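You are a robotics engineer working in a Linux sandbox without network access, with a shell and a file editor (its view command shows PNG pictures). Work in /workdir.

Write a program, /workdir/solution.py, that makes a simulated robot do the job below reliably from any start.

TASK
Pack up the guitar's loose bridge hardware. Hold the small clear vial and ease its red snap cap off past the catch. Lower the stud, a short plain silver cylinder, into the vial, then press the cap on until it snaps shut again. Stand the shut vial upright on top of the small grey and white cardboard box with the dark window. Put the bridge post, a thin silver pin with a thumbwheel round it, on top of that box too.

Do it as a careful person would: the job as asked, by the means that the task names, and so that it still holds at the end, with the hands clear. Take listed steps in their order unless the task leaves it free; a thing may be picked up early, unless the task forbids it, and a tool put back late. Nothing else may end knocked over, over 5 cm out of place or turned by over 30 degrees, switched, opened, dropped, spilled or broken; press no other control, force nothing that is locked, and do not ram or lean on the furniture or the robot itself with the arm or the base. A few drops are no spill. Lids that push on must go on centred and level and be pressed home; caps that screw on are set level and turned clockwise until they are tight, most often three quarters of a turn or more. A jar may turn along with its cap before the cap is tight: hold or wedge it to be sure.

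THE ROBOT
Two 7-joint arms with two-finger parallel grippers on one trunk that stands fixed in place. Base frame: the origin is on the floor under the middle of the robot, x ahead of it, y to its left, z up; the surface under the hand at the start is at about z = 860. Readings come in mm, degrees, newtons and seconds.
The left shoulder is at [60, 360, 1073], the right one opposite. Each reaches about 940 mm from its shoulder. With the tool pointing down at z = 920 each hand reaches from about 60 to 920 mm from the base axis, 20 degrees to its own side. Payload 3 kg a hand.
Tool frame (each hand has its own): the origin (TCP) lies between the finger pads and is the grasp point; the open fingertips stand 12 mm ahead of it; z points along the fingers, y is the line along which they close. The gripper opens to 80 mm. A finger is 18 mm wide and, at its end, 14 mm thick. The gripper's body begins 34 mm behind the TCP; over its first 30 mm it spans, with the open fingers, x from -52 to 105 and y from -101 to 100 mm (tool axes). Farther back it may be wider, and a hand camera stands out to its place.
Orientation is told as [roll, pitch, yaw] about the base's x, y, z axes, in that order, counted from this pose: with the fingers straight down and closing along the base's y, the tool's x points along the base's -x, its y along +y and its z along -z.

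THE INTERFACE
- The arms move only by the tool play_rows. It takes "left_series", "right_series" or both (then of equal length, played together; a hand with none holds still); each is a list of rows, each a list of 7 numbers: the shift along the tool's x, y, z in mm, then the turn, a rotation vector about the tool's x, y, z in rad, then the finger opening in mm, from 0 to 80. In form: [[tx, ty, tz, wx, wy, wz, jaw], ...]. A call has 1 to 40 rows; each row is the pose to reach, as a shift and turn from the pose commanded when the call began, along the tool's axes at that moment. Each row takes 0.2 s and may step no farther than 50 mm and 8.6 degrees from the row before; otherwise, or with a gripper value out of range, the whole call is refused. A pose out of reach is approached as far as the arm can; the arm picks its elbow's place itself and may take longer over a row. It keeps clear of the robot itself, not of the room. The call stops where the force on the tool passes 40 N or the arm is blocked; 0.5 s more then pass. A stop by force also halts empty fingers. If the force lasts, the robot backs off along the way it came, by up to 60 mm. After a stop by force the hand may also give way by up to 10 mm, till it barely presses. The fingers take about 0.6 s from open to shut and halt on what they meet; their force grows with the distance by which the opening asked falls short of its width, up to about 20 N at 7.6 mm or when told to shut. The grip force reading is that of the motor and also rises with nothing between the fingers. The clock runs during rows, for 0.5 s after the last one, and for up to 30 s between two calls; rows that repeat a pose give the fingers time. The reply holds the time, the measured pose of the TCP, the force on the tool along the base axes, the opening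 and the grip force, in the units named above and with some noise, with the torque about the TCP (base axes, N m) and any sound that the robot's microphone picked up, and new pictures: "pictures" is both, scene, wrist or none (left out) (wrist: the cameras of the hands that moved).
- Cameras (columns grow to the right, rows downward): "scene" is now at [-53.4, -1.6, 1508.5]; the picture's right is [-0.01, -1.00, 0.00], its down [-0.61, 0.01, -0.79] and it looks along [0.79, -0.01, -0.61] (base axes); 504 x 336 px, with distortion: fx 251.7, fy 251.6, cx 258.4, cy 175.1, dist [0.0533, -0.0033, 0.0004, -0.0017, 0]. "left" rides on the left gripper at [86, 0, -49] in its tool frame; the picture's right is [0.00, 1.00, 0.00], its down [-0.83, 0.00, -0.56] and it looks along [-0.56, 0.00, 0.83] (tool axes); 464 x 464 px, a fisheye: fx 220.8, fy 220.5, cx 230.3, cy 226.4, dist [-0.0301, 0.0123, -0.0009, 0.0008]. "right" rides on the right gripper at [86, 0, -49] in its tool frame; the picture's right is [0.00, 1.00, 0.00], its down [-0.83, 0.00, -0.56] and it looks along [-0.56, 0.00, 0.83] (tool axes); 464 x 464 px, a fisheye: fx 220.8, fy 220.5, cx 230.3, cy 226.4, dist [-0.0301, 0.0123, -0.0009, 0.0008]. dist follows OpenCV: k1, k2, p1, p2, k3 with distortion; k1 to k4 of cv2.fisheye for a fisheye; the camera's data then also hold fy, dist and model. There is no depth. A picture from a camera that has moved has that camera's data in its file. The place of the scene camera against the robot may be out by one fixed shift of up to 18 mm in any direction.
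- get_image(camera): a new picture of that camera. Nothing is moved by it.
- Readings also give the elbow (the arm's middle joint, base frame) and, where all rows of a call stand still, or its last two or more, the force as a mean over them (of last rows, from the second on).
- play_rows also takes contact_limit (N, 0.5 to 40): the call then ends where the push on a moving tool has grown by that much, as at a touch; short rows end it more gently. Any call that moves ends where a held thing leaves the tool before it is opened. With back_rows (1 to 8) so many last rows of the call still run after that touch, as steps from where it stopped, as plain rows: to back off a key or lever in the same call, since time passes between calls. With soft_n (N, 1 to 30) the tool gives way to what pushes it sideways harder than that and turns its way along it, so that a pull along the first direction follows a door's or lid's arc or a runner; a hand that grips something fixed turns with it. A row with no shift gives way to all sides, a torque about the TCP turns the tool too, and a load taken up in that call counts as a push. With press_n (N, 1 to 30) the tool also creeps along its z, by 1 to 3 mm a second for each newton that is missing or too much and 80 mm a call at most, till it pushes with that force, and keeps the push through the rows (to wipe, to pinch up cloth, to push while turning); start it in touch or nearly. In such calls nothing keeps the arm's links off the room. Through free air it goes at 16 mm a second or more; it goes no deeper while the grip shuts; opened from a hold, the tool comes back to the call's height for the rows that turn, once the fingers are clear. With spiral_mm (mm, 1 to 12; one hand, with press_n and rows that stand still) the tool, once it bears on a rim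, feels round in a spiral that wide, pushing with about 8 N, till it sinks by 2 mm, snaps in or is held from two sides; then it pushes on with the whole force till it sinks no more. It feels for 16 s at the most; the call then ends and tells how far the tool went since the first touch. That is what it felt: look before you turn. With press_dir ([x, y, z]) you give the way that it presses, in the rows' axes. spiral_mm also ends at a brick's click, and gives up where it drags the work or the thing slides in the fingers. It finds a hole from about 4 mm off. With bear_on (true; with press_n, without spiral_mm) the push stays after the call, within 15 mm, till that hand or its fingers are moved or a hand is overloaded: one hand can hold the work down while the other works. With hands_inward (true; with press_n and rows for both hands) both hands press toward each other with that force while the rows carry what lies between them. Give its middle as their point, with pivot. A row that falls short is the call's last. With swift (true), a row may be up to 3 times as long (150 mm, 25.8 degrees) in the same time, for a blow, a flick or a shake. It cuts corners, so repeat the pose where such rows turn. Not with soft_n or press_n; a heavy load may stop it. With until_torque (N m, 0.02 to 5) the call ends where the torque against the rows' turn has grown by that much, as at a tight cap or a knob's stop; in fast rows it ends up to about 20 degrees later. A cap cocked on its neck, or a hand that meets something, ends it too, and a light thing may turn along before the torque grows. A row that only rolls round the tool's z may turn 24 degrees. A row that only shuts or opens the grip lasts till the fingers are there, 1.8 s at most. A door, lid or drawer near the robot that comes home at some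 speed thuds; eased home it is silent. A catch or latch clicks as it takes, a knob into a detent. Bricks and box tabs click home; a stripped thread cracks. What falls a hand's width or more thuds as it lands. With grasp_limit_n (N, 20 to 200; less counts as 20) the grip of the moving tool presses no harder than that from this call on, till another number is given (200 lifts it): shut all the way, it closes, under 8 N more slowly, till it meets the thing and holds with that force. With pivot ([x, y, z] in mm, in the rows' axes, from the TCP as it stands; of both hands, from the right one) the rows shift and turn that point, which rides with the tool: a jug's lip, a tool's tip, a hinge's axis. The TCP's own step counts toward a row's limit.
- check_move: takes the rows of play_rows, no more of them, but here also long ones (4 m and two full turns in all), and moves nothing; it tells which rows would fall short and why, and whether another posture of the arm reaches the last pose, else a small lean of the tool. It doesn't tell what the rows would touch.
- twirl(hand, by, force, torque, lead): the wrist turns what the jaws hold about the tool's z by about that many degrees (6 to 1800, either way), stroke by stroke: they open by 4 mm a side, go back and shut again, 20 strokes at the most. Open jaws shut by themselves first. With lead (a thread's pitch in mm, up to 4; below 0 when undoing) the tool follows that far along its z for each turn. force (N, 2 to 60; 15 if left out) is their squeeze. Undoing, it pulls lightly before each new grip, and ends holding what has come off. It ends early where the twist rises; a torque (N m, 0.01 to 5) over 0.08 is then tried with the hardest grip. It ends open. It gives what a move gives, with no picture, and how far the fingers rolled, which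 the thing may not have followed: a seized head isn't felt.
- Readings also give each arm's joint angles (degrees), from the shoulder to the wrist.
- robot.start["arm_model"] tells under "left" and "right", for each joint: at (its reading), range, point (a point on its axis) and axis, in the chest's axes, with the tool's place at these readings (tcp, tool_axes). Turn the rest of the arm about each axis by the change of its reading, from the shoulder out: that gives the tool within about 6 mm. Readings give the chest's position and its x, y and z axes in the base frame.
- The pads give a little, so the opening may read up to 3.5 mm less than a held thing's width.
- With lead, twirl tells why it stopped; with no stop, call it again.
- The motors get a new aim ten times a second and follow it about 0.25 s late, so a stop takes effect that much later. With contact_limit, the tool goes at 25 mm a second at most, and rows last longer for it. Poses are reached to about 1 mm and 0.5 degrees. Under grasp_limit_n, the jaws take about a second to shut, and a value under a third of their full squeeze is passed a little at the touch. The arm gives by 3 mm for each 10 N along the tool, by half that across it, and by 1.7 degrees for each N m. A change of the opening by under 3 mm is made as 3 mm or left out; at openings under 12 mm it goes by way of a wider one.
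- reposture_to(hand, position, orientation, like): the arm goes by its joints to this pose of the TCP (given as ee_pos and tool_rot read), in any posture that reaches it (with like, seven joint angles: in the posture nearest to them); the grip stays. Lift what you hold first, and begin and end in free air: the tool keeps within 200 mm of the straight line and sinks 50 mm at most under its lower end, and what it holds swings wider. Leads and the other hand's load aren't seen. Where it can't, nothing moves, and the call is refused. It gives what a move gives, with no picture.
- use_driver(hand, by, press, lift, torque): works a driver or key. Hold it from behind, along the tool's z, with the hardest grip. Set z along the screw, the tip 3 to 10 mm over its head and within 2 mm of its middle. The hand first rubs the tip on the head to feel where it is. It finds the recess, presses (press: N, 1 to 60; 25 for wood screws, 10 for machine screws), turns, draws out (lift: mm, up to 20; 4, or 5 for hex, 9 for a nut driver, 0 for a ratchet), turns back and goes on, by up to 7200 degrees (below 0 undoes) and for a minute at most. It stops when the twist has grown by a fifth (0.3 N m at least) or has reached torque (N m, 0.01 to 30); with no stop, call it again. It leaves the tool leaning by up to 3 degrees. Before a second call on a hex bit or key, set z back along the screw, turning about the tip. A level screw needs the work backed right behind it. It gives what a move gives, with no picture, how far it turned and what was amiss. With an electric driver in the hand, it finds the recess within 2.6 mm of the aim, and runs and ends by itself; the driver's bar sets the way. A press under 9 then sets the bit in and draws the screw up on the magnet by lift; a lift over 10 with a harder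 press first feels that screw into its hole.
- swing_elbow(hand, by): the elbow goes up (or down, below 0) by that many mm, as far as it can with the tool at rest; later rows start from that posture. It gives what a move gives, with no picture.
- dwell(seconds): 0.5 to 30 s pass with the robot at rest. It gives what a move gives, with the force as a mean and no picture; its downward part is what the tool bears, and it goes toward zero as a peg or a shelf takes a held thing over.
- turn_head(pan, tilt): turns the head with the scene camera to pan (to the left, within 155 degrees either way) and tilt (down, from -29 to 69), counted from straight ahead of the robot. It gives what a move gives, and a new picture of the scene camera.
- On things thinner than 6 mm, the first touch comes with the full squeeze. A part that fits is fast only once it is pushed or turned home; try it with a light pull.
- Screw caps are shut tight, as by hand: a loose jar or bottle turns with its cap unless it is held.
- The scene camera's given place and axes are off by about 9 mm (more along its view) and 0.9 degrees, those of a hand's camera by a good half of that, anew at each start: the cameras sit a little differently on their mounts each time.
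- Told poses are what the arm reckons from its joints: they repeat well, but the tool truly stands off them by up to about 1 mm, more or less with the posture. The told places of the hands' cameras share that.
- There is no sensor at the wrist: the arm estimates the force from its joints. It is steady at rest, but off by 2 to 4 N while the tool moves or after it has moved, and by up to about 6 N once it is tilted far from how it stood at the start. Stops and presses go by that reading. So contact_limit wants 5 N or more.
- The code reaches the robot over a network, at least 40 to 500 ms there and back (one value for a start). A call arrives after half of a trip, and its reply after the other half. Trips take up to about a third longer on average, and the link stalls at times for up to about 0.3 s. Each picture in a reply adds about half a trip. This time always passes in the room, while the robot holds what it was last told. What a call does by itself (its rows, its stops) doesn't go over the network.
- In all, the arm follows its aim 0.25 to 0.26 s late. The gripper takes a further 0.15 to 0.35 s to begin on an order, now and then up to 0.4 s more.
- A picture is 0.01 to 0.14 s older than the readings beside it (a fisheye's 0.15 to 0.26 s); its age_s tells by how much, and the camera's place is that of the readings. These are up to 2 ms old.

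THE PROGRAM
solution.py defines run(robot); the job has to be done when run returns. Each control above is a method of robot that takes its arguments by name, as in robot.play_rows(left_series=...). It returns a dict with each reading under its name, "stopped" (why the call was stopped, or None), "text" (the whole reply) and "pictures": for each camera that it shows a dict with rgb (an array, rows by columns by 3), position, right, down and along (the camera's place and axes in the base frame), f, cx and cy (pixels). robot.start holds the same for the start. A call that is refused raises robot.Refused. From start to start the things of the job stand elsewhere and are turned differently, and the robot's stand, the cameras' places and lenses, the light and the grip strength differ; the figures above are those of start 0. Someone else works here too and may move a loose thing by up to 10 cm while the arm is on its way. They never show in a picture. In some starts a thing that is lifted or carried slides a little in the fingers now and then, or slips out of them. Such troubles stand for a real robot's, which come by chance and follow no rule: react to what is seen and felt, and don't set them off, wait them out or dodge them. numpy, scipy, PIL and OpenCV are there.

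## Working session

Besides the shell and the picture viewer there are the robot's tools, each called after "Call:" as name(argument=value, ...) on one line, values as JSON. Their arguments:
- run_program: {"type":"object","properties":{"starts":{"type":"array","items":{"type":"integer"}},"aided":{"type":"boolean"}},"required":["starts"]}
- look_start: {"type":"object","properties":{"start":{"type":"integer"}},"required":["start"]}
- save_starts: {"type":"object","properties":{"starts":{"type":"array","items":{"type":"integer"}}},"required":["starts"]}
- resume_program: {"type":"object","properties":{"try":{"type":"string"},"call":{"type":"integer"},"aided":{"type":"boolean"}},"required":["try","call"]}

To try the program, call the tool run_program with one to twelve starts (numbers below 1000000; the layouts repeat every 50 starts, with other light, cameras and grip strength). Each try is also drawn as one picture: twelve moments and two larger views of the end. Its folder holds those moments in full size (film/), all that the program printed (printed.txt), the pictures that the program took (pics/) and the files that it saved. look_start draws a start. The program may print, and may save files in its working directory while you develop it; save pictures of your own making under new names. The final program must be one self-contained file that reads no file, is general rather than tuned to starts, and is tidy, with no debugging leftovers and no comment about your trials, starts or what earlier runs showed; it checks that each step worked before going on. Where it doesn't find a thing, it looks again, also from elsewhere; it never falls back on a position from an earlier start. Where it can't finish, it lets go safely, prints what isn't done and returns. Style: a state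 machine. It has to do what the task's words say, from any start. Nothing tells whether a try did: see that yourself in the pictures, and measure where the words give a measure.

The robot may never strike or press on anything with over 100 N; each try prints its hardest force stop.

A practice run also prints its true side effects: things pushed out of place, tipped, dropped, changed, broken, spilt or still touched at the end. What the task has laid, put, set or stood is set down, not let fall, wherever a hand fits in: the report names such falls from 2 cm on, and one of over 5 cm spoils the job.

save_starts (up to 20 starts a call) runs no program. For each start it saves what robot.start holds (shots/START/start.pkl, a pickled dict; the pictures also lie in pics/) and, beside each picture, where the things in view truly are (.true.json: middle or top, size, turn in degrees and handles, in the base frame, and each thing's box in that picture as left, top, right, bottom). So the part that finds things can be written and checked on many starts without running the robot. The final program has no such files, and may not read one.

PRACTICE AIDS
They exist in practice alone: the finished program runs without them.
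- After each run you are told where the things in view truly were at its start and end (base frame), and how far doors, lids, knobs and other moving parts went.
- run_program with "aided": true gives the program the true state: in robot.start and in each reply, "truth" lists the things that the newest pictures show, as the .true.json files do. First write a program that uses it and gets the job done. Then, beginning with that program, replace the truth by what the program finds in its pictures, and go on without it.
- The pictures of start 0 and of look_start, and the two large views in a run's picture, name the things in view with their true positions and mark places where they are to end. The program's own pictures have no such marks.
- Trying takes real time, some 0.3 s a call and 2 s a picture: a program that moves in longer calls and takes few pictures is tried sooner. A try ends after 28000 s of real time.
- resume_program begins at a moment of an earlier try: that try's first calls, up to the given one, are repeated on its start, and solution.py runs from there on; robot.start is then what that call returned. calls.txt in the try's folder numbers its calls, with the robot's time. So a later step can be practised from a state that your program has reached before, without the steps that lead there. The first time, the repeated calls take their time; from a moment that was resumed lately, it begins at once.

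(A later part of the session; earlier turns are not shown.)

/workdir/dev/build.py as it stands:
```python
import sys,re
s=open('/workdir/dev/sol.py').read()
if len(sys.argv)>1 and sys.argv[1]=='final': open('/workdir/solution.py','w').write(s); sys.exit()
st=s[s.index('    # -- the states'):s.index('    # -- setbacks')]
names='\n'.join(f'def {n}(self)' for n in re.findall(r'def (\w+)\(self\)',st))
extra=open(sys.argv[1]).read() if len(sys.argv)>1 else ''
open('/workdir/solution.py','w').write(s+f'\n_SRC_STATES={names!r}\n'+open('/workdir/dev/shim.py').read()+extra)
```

Call:
run_program(starts=[12,13,14,15,16,17], aided=true)

```text
start 12: the program ran to its end; ended at 486 s after 298 calls; force stops 0; side effects: none; picture: runs/027_start12/film.png
truly, at the start (base frame, mm): fret wire vial middle [450.0, 50.0, 878.0], turned -90.0 degrees; tailpiece stud middle [747.0, -260.0, 868.0], turned -90.0 degrees; bridge box middle [698.0, -312.0, 876.0], turned -68.0 degrees; bridge post middle [467.0, 199.0, 867.0], turned -12.0 degrees; red vial cap middle [450.0, 50.0, 902.0], turned -90.0 degrees; unfinished guitar body middle [498.0, -390.0, 899.0], turned -95.0 degrees; green pencil middle [559.0, -517.0, 925.0], turned 121.0 degrees; caliper slider middle [634.0, -39.0, 867.0], slid to -0.0 (shut 0.0, open 110.0); body routing template middle [420.0, -288.0, 868.0], turned -90.0 degrees; vernier caliper middle [612.0, -92.0, 866.0], turned -106.0 degrees; cavity cover template middle [595.0, -100.0, 862.0], turned -90.0 degrees; box flap middle [673.0, -253.0, 877.0], turned to -0.0 degrees (shut 0.0, open 150.0); drill chuck key middle [682.0, -401.0, 869.0], turned -180.0 degrees; small yellow screwdriver middle [693.0, -417.0, 866.0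], turned 43.0 degrees; amber screwdriver middle [714.0, -421.0, 868.0], turned 53.0 degrees; black humbucker pickup middle [770.0, 170.0, 869.0], turned -69.0 degrees
truly, at the end (base frame, mm): fret wire vial middle [712.0, -348.0, 911.0], turned 93.0 degrees; tailpiece stud middle [711.0, -349.0, 904.0], turned 100.0 degrees; bridge box middle [698.0, -312.0, 876.0], turned -68.0 degrees; bridge post middle [682.0, -276.0, 900.0], turned 106.0 degrees; test box toggle switch middle [653.0, -180.0, 908.0], turned to 32.0 degrees (shut 32.0, open -32.0); box flap middle [673.0, -253.0, 877.0], turned to 0.0 degrees (shut 0.0, open 150.0); test box level knob middle [702.0, -128.0, 903.0], turned to 0.0 degrees (shut 0.0, open 270.0); pickup test box middle [689.0, -153.0, 880.0], turned -122.0 degrees; red vial cap middle [712.0, -348.0, 935.0], turned -17.0 degrees; vernier caliper middle [612.0, -92.0, 866.0], turned -106.0 degrees; cavity cover template middle [595.0, -100.0, 862.0], turned -90.0 degrees; caliper slider middle [634.0, -39.0, 867.0], slid to -0.0 (shut 0.0, open 110.0); drill chuck key middle [682.0, -401.0, 869.0], turned -180.0 degrees; small yellow screwdriver middle [693.0, -417.0, 866.0], turned 43.0 degrees; amber screwdriver middle [714.0, -421.0, 868.0], turned 53.0 degrees; unfinished guitar body middle [498.0, -390.0, 899.0], turned -95.0 degrees
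truly, parts that move: caliper slider slides from 0 (shut) to 110 (open) mm: -0 at the start, -0 to -0 on the way, -0 at the end; box flap turns from 0 (shut) to 150 (open) degrees: -0 at the start, -0 to -0 on the way, 0 at the end; middle bench drawer slides from 0 (shut) to 340 (open) mm: 0 at the start, 0 to 0 on the way, 0 at the end; test box toggle switch turns from 32 (shut) to -32 (open) degrees: 32 at the start, 32 to 32 on the way, 32 at the end; test box level knob turns from 0 (shut) to 270 (open) degrees: 0 at the start, 0 to 0 on the way, 0 at the end; ceiling spotlight switch turns from -28 (shut) to 28 (open) degrees: 28 at the start, 28 to 28 on the way, 28 at the end; bench lamp switch turns from -28 (shut) to 28 (open) degrees: 28 at the start, 28 to 28 on the way, 28 at the end; notebook cover turns from 0 (shut) to 175 (open) degrees: -0 at the start, -0 to -0 on the way, -0 at the end
shut_vial: the cap slipped out of the right hand
take_post: the post is no longer where it was
The job is done.

start 13: the program ran to its end; ended at 370 s after 216 calls; force stops 0; side effects: none; picture: runs/027_start13/film.png
truly, at the start (base frame, mm): fret wire vial middle [450.0, 50.0, 878.0], turned -90.0 degrees; tailpiece stud middle [747.0, -260.0, 868.0], turned -90.0 degrees; bridge box middle [698.0, -312.0, 876.0], turned -68.0 degrees; bridge post middle [431.0, 99.0, 867.0], turned 94.0 degrees; unfinished guitar body middle [498.0, -390.0, 899.0], turned -95.0 degrees; green pencil middle [559.0, -517.0, 925.0], turned 121.0 degrees; red vial cap middle [450.0, 50.0, 902.0], turned -90.0 degrees; drill chuck key middle [682.0, -401.0, 869.0], turned -180.0 degrees; box flap middle [673.0, -253.0, 877.0], turned to -0.0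 degrees (shut 0.0, open 150.0); small yellow screwdriver middle [693.0, -417.0, 866.0], turned 43.0 degrees; amber screwdriver middle [714.0, -421.0, 868.0], turned 53.0 degrees; black centre punch middle [706.0, -474.0, 865.0], turned -123.0 degrees; body routing template middle [420.0, -288.0, 868.0], turned -90.0 degrees; caliper slider middle [634.0, -39.0, 867.0], slid to -0.0 (shut 0.0, open 110.0); green set square middle [726.0, -611.0, 908.0], turned -134.0 degrees; maple headstock veneer middle [645.0, 330.0, 861.0], turned -93.0 degrees
truly, at the end (base frame, mm): fret wire vial middle [711.0, -348.0, 911.0], turned 88.0 degrees; tailpiece stud middle [710.0, -348.0, 904.0], turned 95.0 degrees; bridge box middle [698.0, -312.0, 876.0], turned -68.0 degrees; bridge post middle [684.0, -277.0, 901.0], turned 90.0 degrees; test box toggle switch middle [653.0, -180.0, 908.0], turned to 32.0 degrees (shut 32.0, open -32.0); box flap middle [673.0, -253.0, 877.0], turned to 0.0 degrees (shut 0.0, open 150.0); test box level knob middle [702.0, -128.0, 903.0], turned to 0.0 degrees (shut 0.0, open 270.0); pickup test box middle [689.0, -153.0, 880.0], turned -122.0 degrees; red vial cap middle [711.0, -348.0, 935.0], turned 107.0 degrees; vernier caliper middle [612.0, -92.0, 866.0], turned -106.0 degrees; cavity cover template middle [595.0, -100.0, 862.0], turned -90.0 degrees; caliper slider middle [634.0, -39.0, 867.0], slid to -0.0 (shut 0.0, open 110.0); drill chuck key middle [682.0, -401.0, 869.0], turned -180.0 degrees; small yellow screwdriver middle [693.0, -417.0, 866.0], turned 43.0 degrees; amber screwdriver middle [714.0, -421.0, 868.0], turned 53.0 degrees; unfinished guitar body middle [498.0, -390.0, 899.0], turned -95.0 degrees
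truly, parts that move: box flap turns from 0 (shut) to 150 (open) degrees: -0 at the start, -0 to -0 on the way, 0 at the end; caliper slider slides from 0 (shut) to 110 (open) mm: -0 at the start, -0 to -0 on the way, -0 at the end; middle bench drawer slides from 0 (shut) to 340 (open) mm: 0 at the start, 0 to 0 on the way, 0 at the end; test box toggle switch turns from 32 (shut) to -32 (open) degrees: 32 at the start, 32 to 32 on the way, 32 at the end; test box level knob turns from 0 (shut) to 270 (open) degrees: 0 at the start, 0 to 0 on the way, 0 at the end; ceiling spotlight switch turns from -28 (shut) to 28 (open) degrees: 28 at the start, 28 to 28 on the way, 28 at the end; bench lamp switch turns from -28 (shut) to 28 (open) degrees: 28 at the start, 28 to 28 on the way, 28 at the end; notebook cover turns from 0 (shut) to 175 (open) degrees: -0 at the start, -0 to -0 on the way, -0 at the end
The job is done.

start 14: the program ran to its end; ended at 1371 s after 783 calls; force stops 0; side effects: none; picture: runs/027_start14/film.png
truly, at the start (base frame, mm): fret wire vial middle [500.0, 150.0, 878.0], turned -90.0 degrees; tailpiece stud middle [797.0, -160.0, 868.0], turned -90.0 degrees; bridge box middle [748.0, -212.0, 876.0], turned -68.0 degrees; bridge post middle [583.0, 304.0, 867.0], turned 42.0 degrees; unfinished guitar body middle [548.0, -290.0, 899.0], turned -95.0 degrees; red vial cap middle [500.0, 150.0, 902.0], turned -90.0 degrees; maple headstock veneer middle [695.0, 430.0, 861.0], turned -93.0 degrees; body routing template middle [471.0, -188.0, 868.0], turned -90.0 degrees; box flap middle [723.0, -153.0, 877.0], turned to -0.0 degrees (shut 0.0, open 150.0); green pencil middle [609.0, -417.0, 925.0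], turned 121.0 degrees; test box level knob middle [752.0, -28.0, 903.0], turned to 0.0 degrees (shut 0.0, open 270.0); pickup test box middle [739.0, -53.0, 880.0], turned -122.0 degrees; cavity cover template middle [645.0, 0.0, 862.0], turned -90.0 degrees; drill chuck key middle [732.0, -300.0, 869.0], turned -180.0 degrees; black humbucker pickup middle [820.0, 270.0, 869.0], turned -69.0 degrees; glue brush middle [800.0, 471.0, 867.0], turned -77.0 degrees
truly, at the end (base frame, mm): fret wire vial middle [517.0, 150.0, 878.0], turned 72.0 degrees; tailpiece stud middle [469.0, 102.0, 868.0], turned -176.0 degrees; bridge box middle [748.0, -212.0, 876.0], turned -68.0 degrees; bridge post middle [583.0, 304.0, 867.0], turned 42.0 degrees; red vial cap middle [511.0, 43.0, 866.0], turned 140.0 degrees; caliper slider middle [684.0, 61.0, 867.0], slid to -0.0 (shut 0.0, open 110.0); cavity cover template middle [645.0, 0.0, 862.0], turned -90.0 degrees; vernier caliper middle [662.0, 8.0, 866.0], turned -106.0 degrees; test box level knob middle [752.0, -28.0, 903.0], turned to 0.0 degrees (shut 0.0, open 270.0); test box toggle switch middle [703.0, -80.0, 908.0], turned to 32.0 degrees (shut 32.0, open -32.0); pickup test box middle [739.0, -53.0, 880.0], turned -122.0 degrees; maple headstock veneer middle [695.0, 430.0, 861.0], turned -93.0 degrees; middle bench drawer middle [553.0, 450.0, 731.0], slid to 0.0 (shut 0.0, open 340.0); body routing template middle [471.0, -188.0, 868.0], turned -90.0 degrees; box flap middle [723.0, -153.0, 877.0], turned to -0.0 degrees (shut 0.0, open 150.0); slotted rosewood fingerboard middle [675.0, 800.0, 863.0], turned -89.0 degrees
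truly, parts that move: box flap turns from 0 (shut) to 150 (open) degrees: -0 at the start, -0 to -0 on the way, -0 at the end; test box level knob turns from 0 (shut) to 270 (open) degrees: 0 at the start, 0 to 0 on the way, 0 at the end; caliper slider slides from 0 (shut) to 110 (open) mm: -0 at the start, -0 to -0 on the way, -0 at the end; test box toggle switch turns from 32 (shut) to -32 (open) degrees: 32 at the start, 32 to 32 on the way, 32 at the end; middle bench drawer slides from 0 (shut) to 340 (open) mm: 0 at the start, 0 to 0 on the way, 0 at the end; notebook cover turns from 0 (shut) to 175 (open) degrees: -0 at the start, -0 to -0 on the way, -0 at the end
take_stud: the vial slipped out of the left hand
insert_stud: the stud missed the vial
insert_stud: the stud missed the vial
insert_stud: the stud missed the vial
insert_stud: the stud missed the vial
insert_stud: the stud missed the vial
insert_stud: the stud missed the vial
insert_stud: the stud missed the vial
insert_stud: the stud missed the vial
insert_stud: the stud missed the vial
insert_stud: the stud missed the vial
insert_stud: the stud missed the vial
insert_stud: the stud missed the vial
insert_stud: the stud missed the vial
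insert_stud: the stud missed the vial
insert_stud: the stud missed the vial
insert_stud: the stud missed the vial
insert_stud: the stud missed the vial
insert_stud: the stud missed the vial
insert_stud: the stud missed the vial
insert_stud: the stud missed the vial
insert_stud: the stud missed the vial
insert_stud: the stud missed the vial
insert_stud: the stud missed the vial
insert_stud: the stud missed the vial
insert_stud: the stud missed the vial
insert_stud: the stud missed the vial
insert_stud: the stud missed the vial
insert_stud: the stud missed the vial
insert_stud: the stud missed the vial
insert_stud: the stud missed the vial
insert_stud: the stud missed the vial
insert_stud: the stud missed the vial
insert_stud: the stud missed the vial
insert_stud: the stud missed the vial
insert_stud: the stud missed the vial
insert_stud: the stud missed the vial
insert_stud: the stud missed the vial
insert_stud: the stud missed the vial
insert_stud: the stud missed the vial
insert_stud: the stud missed the vial
Not done: put the stud in, shut the vial, stand the vial on the box, put the post on the box

start 15: the program ran to its end; ended at 453 s after 260 calls; force stops 0; side effects: none; picture: runs/027_start15/film.png
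truly, at the start (base frame, mm): fret wire vial middle [550.0, 100.0, 878.0], turned -90.0 degrees; tailpiece stud middle [847.0, -210.0, 868.0], turned -90.0 degrees; bridge box middle [798.0, -262.0, 876.0], turned -68.0 degrees; bridge post middle [629.0, 139.0, 867.0], turned 158.0 degrees; unfinished guitar body middle [598.0, -340.0, 899.0], turned -95.0 degrees; maple headstock veneer middle [745.0, 380.0, 861.0], turned -93.0 degrees; red vial cap middle [550.0, 100.0, 902.0], turned -90.0 degrees; green pencil middle [659.0, -467.0, 925.0], turned 121.0 degrees; body routing template middle [521.0, -238.0, 868.0], turned -90.0 degrees; black humbucker pickup middle [870.0, 220.0, 869.0], turned -69.0 degrees; glue brush middle [850.0, 421.0, 867.0], turned -77.0 degrees; drill chuck key middle [782.0, -350.0, 869.0], turned -180.0 degrees; box flap middle [773.0, -203.0, 877.0], turned to -0.0 degrees (shut 0.0, open 150.0); small yellow screwdriver middle [793.0, -366.0, 866.0], turned 43.0 degrees; caliper slider middle [734.0, 11.0, 867.0], slid to -0.0 (shut 0.0, open 110.0); amber screwdriver middle [814.0, -370.0, 868.0], turned 53.0 degrees
truly, at the end (base frame, mm): fret wire vial middle [813.0, -298.0, 911.0], turned -18.0 degrees; tailpiece stud middle [813.0, -299.0, 904.0], turned -10.0 degrees; bridge box middle [798.0, -262.0, 876.0], turned -68.0 degrees; bridge post middle [787.0, -231.0, 900.0], turned 22.0 degrees; test box toggle switch middle [753.0, -130.0, 908.0], turned to 32.0 degrees (shut 32.0, open -32.0); box flap middle [773.0, -203.0, 877.0], turned to -0.0 degrees (shut 0.0, open 150.0); test box level knob middle [802.0, -78.0, 903.0], turned to 0.0 degrees (shut 0.0, open 270.0); pickup test box middle [789.0, -103.0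, 880.0], turned -122.0 degrees; red vial cap middle [813.0, -298.0, 935.0], turned 89.0 degrees; vernier caliper middle [712.0, -42.0, 866.0], turned -106.0 degrees; cavity cover template middle [695.0, -50.0, 862.0], turned -90.0 degrees; caliper slider middle [734.0, 11.0, 867.0], slid to -0.0 (shut 0.0, open 110.0); drill chuck key middle [782.0, -350.0, 869.0], turned -180.0 degrees; amber screwdriver middle [814.0, -370.0, 868.0], turned 53.0 degrees; unfinished guitar body middle [598.0, -340.0, 899.0], turned -95.0 degrees; long steel ruler middle [972.0, -314.0, 886.0], turned -107.0 degrees
truly, parts that move: box flap turns from 0 (shut) to 150 (open) degrees: -0 at the start, -0 to -0 on the way, -0 at the end; caliper slider slides from 0 (shut) to 110 (open) mm: -0 at the start, -0 to -0 on the way, -0 at the end; middle bench drawer slides from 0 (shut) to 340 (open) mm: 0 at the start, 0 to 0 on the way, 0 at the end; test box level knob turns from 0 (shut) to 270 (open) degrees: 0 at the start, 0 to 0 on the way, 0 at the end; test box toggle switch turns from 32 (shut) to -32 (open) degrees: 32 at the start, 32 to 32 on the way, 32 at the end; notebook cover turns from 0 (shut) to 175 (open) degrees: -0 at the start, -0 to -0 on the way, -0 at the end; right bench drawer slides from 0 (shut) to 340 (open) mm: 62 at the start, 62 to 62 on the way, 62 at the end
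take_cap: the vial slipped out of the left hand
bring_round: the fingers didn't get round the post
The job is done.

start 16: the program ran to its end; ended at 188 s after 116 calls; force stops 0; side effects: none; picture: runs/027_start16/film.png
truly, at the start (base frame, mm): fret wire vial middle [500.0, 100.0, 878.0], turned -90.0 degrees; tailpiece stud middle [797.0, -210.0, 868.0], turned -90.0 degrees; bridge box middle [748.0, -262.0, 876.0], turned -68.0 degrees; bridge post middle [397.0, 292.0, 867.0], turned -147.0 degrees; red vial cap middle [500.0, 100.0, 902.0], turned -90.0 degrees; unfinished guitar body middle [548.0, -340.0, 899.0], turned -95.0 degrees; body routing template middle [470.0, -238.0, 868.0], turned -90.0 degrees; green pencil middle [609.0, -467.0, 925.0], turned 121.0 degrees; maple headstock veneer middle [695.0, 380.0, 861.0], turned -93.0 degrees; box flap middle [723.0, -203.0, 877.0], turned to -0.0 degrees (shut 0.0, open 150.0); caliper slider middle [684.0, 11.0, 867.0], slid to -0.0 (shut 0.0, open 110.0); drill chuck key middle [732.0, -351.0, 869.0], turned -180.0 degrees; cavity cover template middle [645.0, -50.0, 862.0], turned -90.0 degrees; small yellow screwdriver middle [743.0, -367.0, 866.0], turned 43.0 degrees; pickup test box middle [739.0, -103.0, 880.0], turned -122.0 degrees; vernier caliper middle [662.0, -42.0, 866.0], turned -106.0 degrees
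truly, at the end (base frame, mm): fret wire vial middle [536.0, 75.0, 878.0], turned 66.0 degrees; tailpiece stud middle [482.0, 113.0, 868.0], turned -110.0 degrees; bridge box middle [748.0, -262.0, 876.0], turned -68.0 degrees; bridge post middle [397.0, 292.0, 867.0], turned -147.0 degrees; red vial cap middle [481.0, 29.0, 866.0], turned 156.0 degrees; caliper slider middle [684.0, 11.0, 867.0], slid to -0.0 (shut 0.0, open 110.0); cavity cover template middle [645.0, -50.0, 862.0], turned -90.0 degrees; vernier caliper middle [662.0, -42.0, 866.0], turned -106.0 degrees; test box level knob middle [752.0, -78.0, 903.0], turned to 0.0 degrees (shut 0.0, open 270.0); test box toggle switch middle [703.0, -130.0, 908.0], turned to 32.0 degrees (shut 32.0, open -32.0); pickup test box middle [739.0, -103.0, 880.0], turned -122.0 degrees; black humbucker pickup middle [820.0, 220.0, 869.0], turned -69.0 degrees; box flap middle [723.0, -203.0, 877.0], turned to -0.0 degrees (shut 0.0, open 150.0); body routing template middle [470.0, -238.0, 868.0], turned -90.0 degrees; maple headstock veneer middle [695.0, 380.0, 861.0], turned -93.0 degrees; slotted rosewood fingerboard middle [675.0, 750.0, 863.0], turned -89.0 degrees
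truly, parts that move: box flap turns from 0 (shut) to 150 (open) degrees: -0 at the start, -0 to -0 on the way, -0 at the end; caliper slider slides from 0 (shut) to 110 (open) mm: -0 at the start, -0 to -0 on the way, -0 at the end; middle bench drawer slides from 0 (shut) to 340 (open) mm: 0 at the start, 0 to 0 on the way, 0 at the end; test box level knob turns from 0 (shut) to 270 (open) degrees: 0 at the start, 0 to 0 on the way, 0 at the end; test box toggle switch turns from 32 (shut) to -32 (open) degrees: 32 at the start, 32 to 32 on the way, 32 at the end
Not done: put the stud in, shut the vial, stand the vial on the box, put the post on the box

start 17: the program ran to its end; ended at 222 s after 132 calls; force stops 0; side effects: none; picture: runs/027_start17/film.png
truly, at the start (base frame, mm): fret wire vial middle [500.0, 100.0, 878.0], turned -90.0 degrees; tailpiece stud middle [797.0, -210.0, 868.0], turned -90.0 degrees; bridge box middle [748.0, -262.0, 876.0], turned -68.0 degrees; bridge post middle [460.0, 171.0, 867.0], turned -49.0 degrees; red vial cap middle [500.0, 100.0, 902.0], turned -90.0 degrees; unfinished guitar body middle [548.0, -340.0, 899.0], turned -95.0 degrees; body routing template middle [471.0, -238.0, 868.0], turned -90.0 degrees; green pencil middle [609.0, -467.0, 925.0], turned 121.0 degrees; caliper slider middle [684.0, 11.0, 867.0], slid to -0.0 (shut 0.0, open 110.0); maple headstock veneer middle [695.0, 380.0, 861.0], turned -93.0 degrees; vernier caliper middle [662.0, -42.0, 866.0], turned -106.0 degrees; cavity cover template middle [645.0, -50.0, 862.0], turned -90.0 degrees; black humbucker pickup middle [820.0, 220.0, 869.0], turned -69.0 degrees; box flap middle [723.0, -203.0, 877.0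], turned to -0.0 degrees (shut 0.0, open 150.0); drill chuck key middle [732.0, -350.0, 869.0], turned -180.0 degrees; small yellow screwdriver middle [743.0, -366.0, 866.0], turned 43.0 degrees
truly, at the end (base frame, mm): fret wire vial middle [525.0, 147.0, 878.0], turned 68.0 degrees; tailpiece stud middle [525.0, 146.0, 871.0], turned 71.0 degrees; bridge box middle [748.0, -262.0, 876.0], turned -68.0 degrees; bridge post middle [460.0, 171.0, 867.0], turned -49.0 degrees; red vial cap middle [481.0, 88.0, 866.0], turned 67.0 degrees; caliper slider middle [684.0, 11.0, 867.0], slid to -0.0 (shut 0.0, open 110.0); cavity cover template middle [645.0, -50.0, 862.0], turned -90.0 degrees; vernier caliper middle [662.0, -42.0, 866.0], turned -106.0 degrees; maple headstock veneer middle [695.0, 380.0, 861.0], turned -93.0 degrees; black humbucker pickup middle [820.0, 220.0, 869.0], turned -69.0 degrees; test box level knob middle [752.0, -78.0, 903.0], turned to 0.0 degrees (shut 0.0, open 270.0); middle bench drawer middle [553.0, 400.0, 731.0], slid to 0.0 (shut 0.0, open 340.0); test box toggle switch middle [703.0, -130.0, 908.0], turned to 32.0 degrees (shut 32.0, open -32.0); pickup test box middle [739.0, -103.0, 880.0], turned -122.0 degrees; slotted rosewood fingerboard middle [675.0, 750.0, 863.0], turned -89.0 degrees; cream humbucker pickup middle [895.0, 220.0, 869.0], turned -103.0 degrees
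truly, parts that move: caliper slider slides from 0 (shut) to 110 (open) mm: -0 at the start, -0 to -0 on the way, -0 at the end; box flap turns from 0 (shut) to 150 (open) degrees: -0 at the start, -0 to -0 on the way, -0 at the end; middle bench drawer slides from 0 (shut) to 340 (open) mm: 0 at the start, 0 to 0 on the way, 0 at the end; test box level knob turns from 0 (shut) to 270 (open) degrees: 0 at the start, 0 to 0 on the way, 0 at the end; test box toggle switch turns from 32 (shut) to -32 (open) degrees: 32 at the start, 32 to 32 on the way, 32 at the end
Not done: shut the vial, stand the vial on the box, put the post on the box
```

```bash
cd /workdir/runs; for s in 12 13 14 15; do echo == $s; awk '/FAULT/{p=1} p' 027_start$s/log.txt | grep -E "^(STATE|SETBACK|FAULT)|look|straddle|stud_shows" | sed -E 's/ +/ /g' | cut -c1-150 | head -42; done
```

```text
== 12
FAULT turned cap
STATE recover
STATE take_cap
 #138 look 30_take_cap right cap([469.0, 34.0, 866.0], 53.0, 180)
 #140 look 31_take_cap right stud([529.0, 501.0, 1001.0], 164.0, 0)
 #142 look 32_take_cap right stud([529.0, 500.0, 1001.0], 164.0, 0)
 #144 look 33_take_cap right 
 #146 look 34_take_cap right 
 #148 look 35_take_cap right stud([530.0, 500.0, 1001.0], 164.0, 0)
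 #150 look 36_take_cap right 
 #152 look 37_take_cap right 
 #154 look 38_take_cap right 
 #156 look 39_take_cap right stud([530.0, 500.0, 1001.0], 165.0, 0)
STATE tip_up
 #159 look 40_tip_up right vial([530.0, 501.0, 1008.0], 158.0, 0)
 straddle cap upturned sure [180. 50. 0. 43.] True [469.6 34.1 877.7]
STATE take_cap
 #176 look 41_take_cap right cap([459.0, 34.0, 872.0], 90.0, 90)
STATE tip_up
 #179 look 42_tip_up right 
 straddle cap lying sure [180. 50. 0. 43.] True [458.5 34.8 876.7]
STATE take_cap
 #194 look 43_take_cap right cap([449.0, 34.0, 866.0], 129.0, 0)
 #197 look 44_take_cap right 
 straddle cap upright sure [180.3 0. 0. 43. ] True [449.5 34.6 875.5]
STATE shut_vial
SETBACK the cap slipped out of the right hand
STATE recover
STATE take_cap
 #207 look 45_take_cap right cap([448.0, 34.0, 866.0], 164.0, 0)
 #209 look 46_take_cap right 
 #211 look 47_take_cap right 
 #213 look 48_take_cap right 
 #215 look 49_take_cap right 
 #217 look 50_take_cap right stud([529.0, 500.0, 1001.0], 165.0, 0)
 #219 look 51_take_cap right stud([530.0, 500.0, 1001.0], 165.0, 0)
 #221 look 52_take_cap right 
 #223 look 53_take_cap right 
 #225 look 54_take_cap right 
 #228 look 55_take_cap right 
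 straddle cap upright sure [205. 0. 0. 43.] True [447.9 34.6 875.1]
STATE shut_vial
== 13
FAULT stood post
STATE recover
STATE take_post
 #176 look 34_take_post right post([476.0, 90.0, 868.0], 7.0, 104)
 #178 look 35_take_post right 
 #180 look 36_take_post right 
 #182 look 37_take_post right 
 #184 look 38_take_post right 
 #186 look 39_take_post right 
 #188 look 40_take_post right 
 #190 look 41_take_post right 
 #192 look 42_take_post right 
 #194 look 43_take_post right 
 #197 look 44_take_post right 
 straddle post upright sure [204.8 0. 0. 34. ] True [474.1 90.2 876.5]
STATE put_post
 #207 look 45_put_post right post([657.0, -213.0, 982.0], 91.0, 104)
 #216 look 46_put_post right post([684.0, -277.0, 901.0], 90.0, 104)
== 14
FAULT open vial
STATE recover
STATE take_vial
 #81 look 21_take_vial right cap([511.0, 43.0, 866.0], 140.0, 0) vial([516.0, 243.0, 878.0], -112.0, 180)
 #83 look 22_take_vial right 
 #85 look 23_take_vial right 
 #87 look 24_take_vial right 
 #89 look 25_take_vial right 
 #91 look 26_take_vial right 
 #93 look 27_take_vial right 
 #95 look 28_take_vial right 
 #97 look 29_take_vial right 
 #100 look 30_take_vial left 
STATE bring_round
 #103 look 31_bring_round left 
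 straddle open vial upright sure [ 0.2 0. 0. 42. ] True [516.8 242.8 900.3]
STATE set_aside
 #111 look 32_set_aside left vial([540.0, 90.0, 953.0], -111.0, 179)
STATE take_vial
 #121 look 33_take_vial right vial([462.0, 107.0, 878.0], -111.0, 180)
 #124 look 34_take_vial right 
 straddle open vial upright sure [-0.1 0. 0. 42. ] True [462.5 108.6 899.9]
STATE hand_over
STATE take_stud
 #146 look 35_take_stud right vial([530.0, 169.0, 1009.0], -17.0, 180)
 #148 look 36_take_stud right 
 #151 look 37_take_stud right 
 straddle stud upright sure [203.1 0. 0. 33. ] True [ 797.1 -160.3 879.1]
STATE insert_stud
 #161 look 38_insert_stud left stud([570.0, 45.0, 1050.0], 154.0, 0)
SETBACK the stud missed the vial
STATE recover
STATE insert_stud
SETBACK the stud missed the vial
STATE recover
STATE insert_stud
SETBACK the stud missed the vial
STATE recover
STATE set_aside
 #186 look 39_set_aside right vial([530.0, 499.0, 1010.0], -17.0, 180) stud([540.0, 90.0, 943.0], 65.0, 0)
STATE take_stud
 #195 look 40_take_stud right stud([468.0, 102.0, 868.0], 64.0, 0)
== 15
FAULT open vial
STATE recover
STATE take_vial
 #106 look 26_take_vial right vial([526.0, 186.0, 878.0], 162.0, 0) stud([526.0, 188.0, 871.0], 169.0, 0)
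 #108 look 27_take_vial right 
 #110 look 28_take_vial right 
 #112 look 29_take_vial right 
 #114 look 30_take_vial right 
 #116 look 31_take_vial right 
 #118 look 32_take_vial right 
 #120 look 33_take_vial right 
 #122 look 34_take_vial right 
 #124 look 35_take_vial right 
STATE bring_round
 straddle open vial upright UNSURE [204.8 0. 0. 42. ] True [529.5 188.1 902.2]
STATE set_aside
 #133 look 36_set_aside right vial([423.0, 63.0, 950.0], 163.0, 1) stud([423.0, 65.0, 943.0], 170.0, 1)
STATE take_vial
 #142 look 37_take_vial right vial([476.0, 103.0, 878.0], 163.0, 0) stud([475.0, 104.0, 871.0], 170.0, 0)
 #145 look 38_take_vial right 
 straddle open vial upright sure [204.9 0. 0. 42. ] True [474.2 103.7 900.4]
STATE hand_over
STATE check_stud
 #161 look 39_check_stud left vial([529.0, 169.0, 1009.0], 50.0, 0) stud([529.0, 169.0, 1002.0], 57.0, 0)
 stud_shows True 0.41 ring 0.24
STATE take_cap
 #164 look 40_take_cap right 
 straddle cap upright sure [90. 0. 0. 44.] True [480.5 31.3 875. ]
STATE shut_vial
STATE take_back
STATE stand_vial
 #192 look 41_stand_vial right cap([790.0, -192.0, 1001.0], 164.0, 0) vial([790.0, -192.0, 977.0], 57.0, 0) stud([790.0, -192.0, 970.0], 65.0, 0)
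 #201 look 42_stand_vial right cap([813.0, -298.0, 935.0], 89.0, 0) vial([813.0, -298.0, 911.0], -18.0, 0) stud([813.0, -299.0, 904.0], -10.0, 0)
STATE take_post
 #204 look 43_take_post left 
 #206 look 44_take_post left 
STATE bring_round
 #208 look 45_bring_round left 
 straddle post lying sure [-20. 0. 0. 34.] True [634.4 135.4 875.4]
SETBACK the fingers didn't get round the post
STATE recover
STATE take_post
```

```bash
cd /workdir/runs; awk '/STATE take_post/{p=1} p' 027_start15/log.txt | sed -E 's/ +/ /g' | cut -c1-170 | head -48; grep -h "slipped out of the left" -r --include=printed.txt . | sort | uniq -c; ls -d 0[01]*_start* 02*_start* | wc -l; grep -l "out of the left" */printed.txt
```

```text
STATE take_post
 #202 t348 r n15 [ 441. -600.8 1079.9] [0.2 0.2 0.1] F [ 0.7 0.3 -0.2] gap 35.0 J7 -22.9 
 #203 t350 l n4 [ 559.4 290.5 1097.1] [ 0. 0.1 -0.2] F [ 0.5 -0.8 -2. ] gap 48.0 J7 7.1 
 #204 look 43_take_post left 
 spots [0.53, 0.33, 0.23, 0.19, 0.18]
 ident post lying [635.5 136.5 867.9] 0.45 err [0.2 0. ] yaw 160 dyaw 2
 ident post lying [567.5 540.8 867.9] 0.35 err [-67.8 404.3] yaw 30 dyaw -128
 ident post lying [507.5 432.2 867.9] 0.22 err [-127.8 295.8] yaw 230 dyaw 72
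 ident post lying [492. 408.8 867.9] 0.30 err [-143.3 272.3] yaw 100 dyaw -58
 ident post upright [442.1 440.6 861.8] 0.17 err [-186.9 301.6] yaw 0 dyaw -158
 #205 t354 l n8 [706.3 136.2 958.3] [ 0.1 0. -0.1] F [ 0.4 1. -1. ] gap 48.0 J7 22.3 
 #206 look 44_take_post left 
 spots [0.64, 0.18]
 ident post lying [634.5 135.8 867.9] 0.44 err [-0.8 -0.7] yaw 160 dyaw 2
 ident post lying [710.2 36. 867.9] 0.34 err [ 74.9 -100.5] yaw 300 dyaw 142
STATE bring_round
 #207 t356 l n4 [700. 113. 958.1] [ 0.1 -0.1 -20. ] F [-0.8 0.5 -2.1] gap 34.0 J7 5.7 
 #208 look 45_bring_round left 
 ident post lying [634. 136.2 867.9] 0.45 err [-1.3 -0.2] yaw 160 dyaw 2
 #209 t358 l n6 [634.4 136.1 958.2] [ 0.1 -0.2 -20. ] F [ 0.4 2.7 -0.9] gap 34.0 J7 5.2 
 #210 t362 l n16 [634.4 135.2 878.8] [ 0.1 -0.1 -20. ] F [ 0.3 -0.4 -1.1] gap 34.0 J7 6.9 cl 
 #211 t364 l n4 [634.4 135.4 875.4] [ 0.1 -0.1 -20. ] F [ 0. -1.5 0. ] gap 34.0 J7 7.0 cl 
 straddle post lying sure [-20. 0. 0. 34.] True [634.4 135.4 875.4]
 #212 t365 l n3 [634.1 135.5 875.2] [ -0.2 -0.2 -20. ] F [-0.3 -0.2 -0.1] gap 0.0 J7 6.6 
 #213 t367 l n3 [634.1 135.4 875.2] [ -0.2 -0.2 -20. ] F [-0.3 -0.2 -0.1] gap 34.0 J7 6.6 
SETBACK the fingers didn't get round the post
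STATE recover
 #214 t369 l n6 [634.1 135. 958.1] [ -0.2 -0.2 -20. ] F [ 0.7 0.2 -1.7] gap 34.0 J7 5.0 
STATE take_post
 #215 t370 l n3 [699.7 111.9 957. ] [ 0.2 0.1 -20. ] F [ 1.3 -1.2 -1.6] gap 34.0 J7 5.7 
 #216 look 46_take_post left post([545.0, 154.0, 867.0], 152.0, 5)
 spots [0.21]
 ident post lying [708.8 36.5 867.9] 0.34 err [ 157.7 -114.3] yaw 300 dyaw 148
 #217 t375 l n16 [ 439.7 600.6 1078.6] [-0.1 0.1 0.1] F [-0.2 -0.6 -3. ] gap 34.0 J7 -28.8 
 #218 t381 r n27 [ 750.4 -360.8 1010.2] [ 0. -0.2 179.9] F [ 1.1 -0.9 -0.4] gap 80.0 J7 -185.0 
 #219 look 47_take_post right 
 #220 t383 r n5 [ 737.1 -227.8 1010.2] [ 0. 0.2 -169.1] F [ 0.5 -1.2 -0.7] gap 80.0 J7 -183.7 
 #221 look 48_take_post right 
 #222 t385 r n5 [ 699.9 -102. 1010.1] [ 0. 0. -157.8] F [ 0.9 -1. -0.3] gap 80.0 J7 -182.3 
 #223 look 49_take_post right 
 #224 t387 r n5 [ 638.8 16. 1009. ] [ -0.1 0. -147.1] F [ 1.2 -1.2 0.5] gap 80.0 J7 -181.0 
 #225 look 50_take_post right 
 #226 t389 r n5 [ 556.1 118.9 1010. ] [ 0.1 0. -136. ] F [ 1.5 -1.5 -0.5] gap 80.0 J7 -179.3 
 #227 look 51_take_post right 
 #228 t392 r n5 [ 456.3 205.9 1009.9] [ 0. 0. -125.2] F [-0.3 -0.4 -0.6] gap 80.0 J7 -178.2 
 #229 look 52_take_post right 
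 #230 t394 r n6 [ 364.1 73. 1010.3] [ 0.3 0.1 -124.8] F [ 0.7 0.5 -0.4] gap 80.0 J7 -180.0 
 #231 look 53_take_post right 
      1 FAIL before post ['set_aside:the post slipped out of the left h', "bring_round:the fingers didn't get round the p", "bring_round:the fingers didn't get round the p", "bring_round:the fingers didn't get round the p", "bring_round:the fingers didn't get round the p", 'set_aside:the post slipped out of the left h']
      1 take_cap: the vial slipped out of the left hand
      1 take_stud: the vial slipped out of the left hand
84
019_start19/printed.txt
027_start14/printed.txt
027_start15/printed.txt
```

```bash
cd /workdir/dev; python3 build.py; cat > sm.py <<'E'
# summary of a run's logs: sm.py NNN
import sys,re,glob,numpy as np
for d in sorted(glob.glob(f'/workdir/runs/{sys.argv[1]}_start*'),key=lambda d:int(d.split('start')[1])):
    try: L=open(d+'/log.txt').read()
    except Exception: print(d,'no log'); continue
    sb=re.findall(r'SETBACK (.*)',L); ss=re.findall(r'stud_shows \w+ ([\d.]+)',L)
    F=[np.linalg.norm([float(x) for x in m.split()]) for m in re.findall(r' F \[(.*?)\]',L)]
    box=re.findall(r'locate_box (None)',L); ct=re.findall(r'cap_top_under (\S+)',L)
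    print(d.split('/')[-1],'t',re.findall(r' t(\d+) ',L)[-1],'stud',ss,'Fmax',round(max(F)),'boxNone',len(box),'top',ct,'|',[s[:40] for s in sb][:6], 'TRACEBACK' if 'Traceback' in L else '')
E
```

```text
(no output)
```

Call:
run_program(starts=[100,151,202,253,304,355,406,457,508,559,610,661], aided=true)

```text
start 100: the program ran to its end; ended at 327 s after 193 calls; force stops 0; side effects: none; picture: runs/028_start100/film.png
truly, at the start (base frame, mm): fret wire vial middle [500.0, 100.0, 878.0], turned -90.0 degrees; tailpiece stud middle [797.0, -210.0, 868.0], turned -90.0 degrees; bridge box middle [748.0, -262.0, 876.0], turned -68.0 degrees; bridge post middle [601.0, 375.0, 867.0], turned 117.0 degrees; unfinished guitar body middle [548.0, -340.0, 899.0], turned -95.0 degrees; body routing template middle [471.0, -238.0, 868.0], turned -90.0 degrees; maple headstock veneer middle [695.0, 380.0, 861.0], turned -93.0 degrees; red vial cap middle [500.0, 100.0, 902.0], turned -90.0 degrees; green pencil middle [609.0, -467.0, 925.0], turned 121.0 degrees; black humbucker pickup middle [820.0, 220.0, 869.0], turned -69.0 degrees; glue brush middle [800.0, 421.0, 867.0], turned -77.0 degrees; box flap middle [723.0, -203.0, 877.0], turned to -0.0 degrees (shut 0.0, open 150.0); cream humbucker pickup middle [895.0, 220.0, 869.0], turned -103.0 degrees; drill chuck key middle [732.0, -350.0, 869.0], turned -180.0 degrees; caliper slider middle [684.0, 11.0, 867.0], slid to -0.0 (shut 0.0, open 110.0); cavity cover template middle [645.0, -50.0, 862.0], turned -90.0 degrees
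truly, at the end (base frame, mm): fret wire vial middle [765.0, -299.0, 911.0], turned 91.0 degrees; tailpiece stud middle [764.0, -298.0, 904.0], turned 80.0 degrees; bridge box middle [748.0, -262.0, 876.0], turned -68.0 degrees; bridge post middle [733.0, -226.0, 900.0], turned 109.0 degrees; test box toggle switch middle [703.0, -130.0, 908.0], turned to 32.0 degrees (shut 32.0, open -32.0); box flap middle [724.0, -203.0, 877.0], turned to -0.0 degrees (shut 0.0, open 150.0); test box level knob middle [752.0, -78.0, 903.0], turned to 0.0 degrees (shut 0.0, open 270.0); pickup test box middle [739.0, -103.0, 880.0], turned -122.0 degrees; red vial cap middle [765.0, -299.0, 935.0], turned 92.0 degrees; vernier caliper middle [662.0, -42.0, 866.0], turned -106.0 degrees; cavity cover template middle [645.0, -50.0, 862.0], turned -90.0 degrees; caliper slider middle [684.0, 11.0, 867.0], slid to -0.0 (shut 0.0, open 110.0); drill chuck key middle [732.0, -350.0, 869.0], turned -180.0 degrees; amber screwdriver middle [764.0, -370.0, 868.0], turned 53.0 degrees; unfinished guitar body middle [548.0, -340.0, 899.0], turned -95.0 degrees; long steel ruler middle [922.0, -314.0, 886.0], turned -107.0 degrees
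truly, parts that move: box flap turns from 0 (shut) to 150 (open) degrees: -0 at the start, -0 to -0 on the way, -0 at the end; caliper slider slides from 0 (shut) to 110 (open) mm: -0 at the start, -0 to -0 on the way, -0 at the end; middle bench drawer slides from 0 (shut) to 340 (open) mm: 0 at the start, 0 to 0 on the way, 0 at the end; test box toggle switch turns from 32 (shut) to -32 (open) degrees: 32 at the start, 32 to 32 on the way, 32 at the end; test box level knob turns from 0 (shut) to 270 (open) degrees: 0 at the start, 0 to 0 on the way, 0 at the end; notebook cover turns from 0 (shut) to 175 (open) degrees: -0 at the start, -0 to -0 on the way, -0 at the end; right bench drawer slides from 0 (shut) to 340 (open) mm: 62 at the start, 62 to 62 on the way, 62 at the end
bring_round: the fingers didn't get round the post
The job is done.

start 151: the program ran to its end; ended at 269 s after 160 calls; force stops 0; side effects: none; picture: runs/028_start151/film.png
truly, at the start (base frame, mm): fret wire vial middle [550.0, 150.0, 878.0], turned -90.0 degrees; tailpiece stud middle [847.0, -160.0, 868.0], turned -90.0 degrees; bridge box middle [798.0, -212.0, 876.0], turned -68.0 degrees; bridge post middle [432.0, 259.0, 867.0], turned 150.0 degrees; red vial cap middle [550.0, 150.0, 902.0], turned -90.0 degrees; body routing template middle [521.0, -188.0, 868.0], turned -90.0 degrees; unfinished guitar body middle [598.0, -290.0, 899.0], turned -95.0 degrees; maple headstock veneer middle [745.0, 430.0, 861.0], turned -93.0 degrees; green pencil middle [659.0, -417.0, 925.0], turned 121.0 degrees; box flap middle [773.0, -153.0, 877.0], turned to -0.0 degrees (shut 0.0, open 150.0); cavity cover template middle [695.0, 0.0, 862.0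], turned -90.0 degrees; caliper slider middle [734.0, 61.0, 867.0], slid to -0.0 (shut 0.0, open 110.0); black humbucker pickup middle [870.0, 270.0, 869.0], turned -69.0 degrees; vernier caliper middle [712.0, 8.0, 866.0], turned -106.0 degrees; test box level knob middle [802.0, -28.0, 903.0], turned to 0.0 degrees (shut 0.0, open 270.0); pickup test box middle [789.0, -53.0, 880.0], turned -122.0 degrees
truly, at the end (base frame, mm): fret wire vial middle [813.0, -248.0, 911.0], turned 89.0 degrees; tailpiece stud middle [813.0, -248.0, 904.0], turned 88.0 degrees; bridge box middle [798.0, -212.0, 876.0], turned -68.0 degrees; bridge post middle [782.0, -175.0, 900.0], turned 112.0 degrees; test box toggle switch middle [753.0, -80.0, 908.0], turned to 32.0 degrees (shut 32.0, open -32.0); box flap middle [773.0, -153.0, 877.0], turned to 0.0 degrees (shut 0.0, open 150.0); test box level knob middle [802.0, -28.0, 903.0], turned to 0.0 degrees (shut 0.0, open 270.0); pickup test box middle [789.0, -53.0, 880.0], turned -122.0 degrees; red vial cap middle [813.0, -248.0, 935.0], turned 89.0 degrees; vernier caliper middle [712.0, 8.0, 866.0], turned -106.0 degrees; cavity cover template middle [695.0, 0.0, 862.0], turned -90.0 degrees; caliper slider middle [734.0, 61.0, 867.0], slid to -0.0 (shut 0.0, open 110.0); drill chuck key middle [782.0, -300.0, 869.0], turned -180.0 degrees; small yellow screwdriver middle [793.0, -316.0, 866.0], turned 43.0 degrees; amber screwdriver middle [814.0, -320.0, 868.0], turned 53.0 degrees; unfinished guitar body middle [598.0, -290.0, 899.0], turned -95.0 degrees
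truly, parts that move: box flap turns from 0 (shut) to 150 (open) degrees: -0 at the start, -0 to -0 on the way, 0 at the end; caliper slider slides from 0 (shut) to 110 (open) mm: -0 at the start, -0 to -0 on the way, -0 at the end; test box level knob turns from 0 (shut) to 270 (open) degrees: 0 at the start, 0 to 0 on the way, 0 at the end; middle bench drawer slides from 0 (shut) to 340 (open) mm: 0 at the start, 0 to 0 on the way, 0 at the end; test box toggle switch turns from 32 (shut) to -32 (open) degrees: 32 at the start, 32 to 32 on the way, 32 at the end; right bench drawer slides from 0 (shut) to 340 (open) mm: 62 at the start, 62 to 62 on the way, 62 at the end; notebook cover turns from 0 (shut) to 175 (open) degrees: -0 at the start, -0 to -0 on the way, -0 at the end
The job is done.

start 202: the program ran to its end; ended at 330 s after 177 calls; force stops 0; side effects: none; picture: runs/028_start202/film.png
truly, at the start (base frame, mm): fret wire vial middle [500.0, 100.0, 878.0], turned -90.0 degrees; tailpiece stud middle [797.0, -210.0, 868.0], turned -90.0 degrees; bridge box middle [748.0, -262.0, 876.0], turned -68.0 degrees; bridge post middle [457.0, 403.0, 867.0], turned -20.0 degrees; body routing template middle [470.0, -238.0, 868.0], turned -90.0 degrees; unfinished guitar body middle [548.0, -340.0, 899.0], turned -95.0 degrees; red vial cap middle [500.0, 100.0, 902.0], turned -90.0 degrees; cavity cover template middle [645.0, -50.0, 862.0], turned -90.0 degrees; box flap middle [723.0, -203.0, 877.0], turned to -0.0 degrees (shut 0.0, open 150.0); vernier caliper middle [662.0, -42.0, 866.0], turned -106.0 degrees; test box level knob middle [752.0, -78.0, 903.0], turned to 0.0 degrees (shut 0.0, open 270.0); pickup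 test box middle [739.0, -103.0, 880.0], turned -122.0 degrees; caliper slider middle [684.0, 11.0, 867.0], slid to -0.0 (shut 0.0, open 110.0); green pencil middle [609.0, -467.0, 925.0], turned 121.0 degrees; drill chuck key middle [732.0, -351.0, 869.0], turned -180.0 degrees; small yellow screwdriver middle [743.0, -367.0, 866.0], turned 43.0 degrees
truly, at the end (base frame, mm): fret wire vial middle [762.0, -299.0, 911.0], turned 90.0 degrees; tailpiece stud middle [761.0, -300.0, 904.0], turned 93.0 degrees; bridge box middle [748.0, -262.0, 876.0], turned -68.0 degrees; bridge post middle [732.0, -223.0, 900.0], turned 109.0 degrees; test box toggle switch middle [703.0, -130.0, 908.0], turned to 32.0 degrees (shut 32.0, open -32.0); box flap middle [723.0, -203.0, 877.0], turned to 0.0 degrees (shut 0.0, open 150.0); test box level knob middle [752.0, -78.0, 903.0], turned to 0.0 degrees (shut 0.0, open 270.0); pickup test box middle [739.0, -103.0, 880.0], turned -122.0 degrees; red vial cap middle [762.0, -299.0, 935.0], turned 90.0 degrees; vernier caliper middle [662.0, -42.0, 866.0], turned -106.0 degrees; cavity cover template middle [645.0, -50.0, 862.0], turned -90.0 degrees; caliper slider middle [684.0, 11.0, 867.0], slid to -0.0 (shut 0.0, open 110.0); drill chuck key middle [732.0, -351.0, 869.0], turned -180.0 degrees; amber screwdriver middle [764.0, -371.0, 868.0], turned 53.0 degrees; unfinished guitar body middle [548.0, -340.0, 899.0], turned -95.0 degrees; long steel ruler middle [922.0, -314.0, 886.0], turned -107.0 degrees
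truly, parts that move: box flap turns from 0 (shut) to 150 (open) degrees: -0 at the start, -0 to -0 on the way, 0 at the end; test box level knob turns from 0 (shut) to 270 (open) degrees: 0 at the start, 0 to 0 on the way, 0 at the end; caliper slider slides from 0 (shut) to 110 (open) mm: -0 at the start, -0 to -0 on the way, -0 at the end; middle bench drawer slides from 0 (shut) to 340 (open) mm: 0 at the start, 0 to 0 on the way, 0 at the end; test box toggle switch turns from 32 (shut) to -32 (open) degrees: 32 at the start, 32 to 32 on the way, 32 at the end; notebook cover turns from 0 (shut) to 175 (open) degrees: -0 at the start, -0 to -0 on the way, -0 at the end; right bench drawer slides from 0 (shut) to 340 (open) mm: 62 at the start, 62 to 62 on the way, 62 at the end
The job is done.

start 253: the program ran to its end; ended at 293 s after 160 calls; force stops 0; side effects: none; picture: runs/028_start253/film.png
truly, at the start (base frame, mm): fret wire vial middle [500.0, 100.0, 878.0], turned -90.0 degrees; tailpiece stud middle [797.0, -210.0, 868.0], turned -90.0 degrees; bridge box middle [748.0, -262.0, 876.0], turned -68.0 degrees; bridge post middle [409.0, 160.0, 867.0], turned 121.0 degrees; unfinished guitar body middle [548.0, -340.0, 899.0], turned -95.0 degrees; body routing template middle [471.0, -238.0, 868.0], turned -90.0 degrees; red vial cap middle [500.0, 100.0, 902.0], turned -90.0 degrees; green pencil middle [609.0, -467.0, 925.0], turned 121.0 degrees; caliper slider middle [684.0, 11.0, 867.0], slid to -0.0 (shut 0.0, open 110.0); black humbucker pickup middle [820.0, 220.0, 869.0], turned -69.0 degrees; box flap middle [723.0, -203.0, 877.0], turned to -0.0 degrees (shut 0.0, open 150.0); drill chuck key middle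 [732.0, -350.0, 869.0], turned -180.0 degrees; maple headstock veneer middle [695.0, 380.0, 861.0], turned -93.0 degrees; vernier caliper middle [662.0, -42.0, 866.0], turned -106.0 degrees; small yellow screwdriver middle [743.0, -366.0, 866.0], turned 43.0 degrees; cavity cover template middle [645.0, -50.0, 862.0], turned -90.0 degrees
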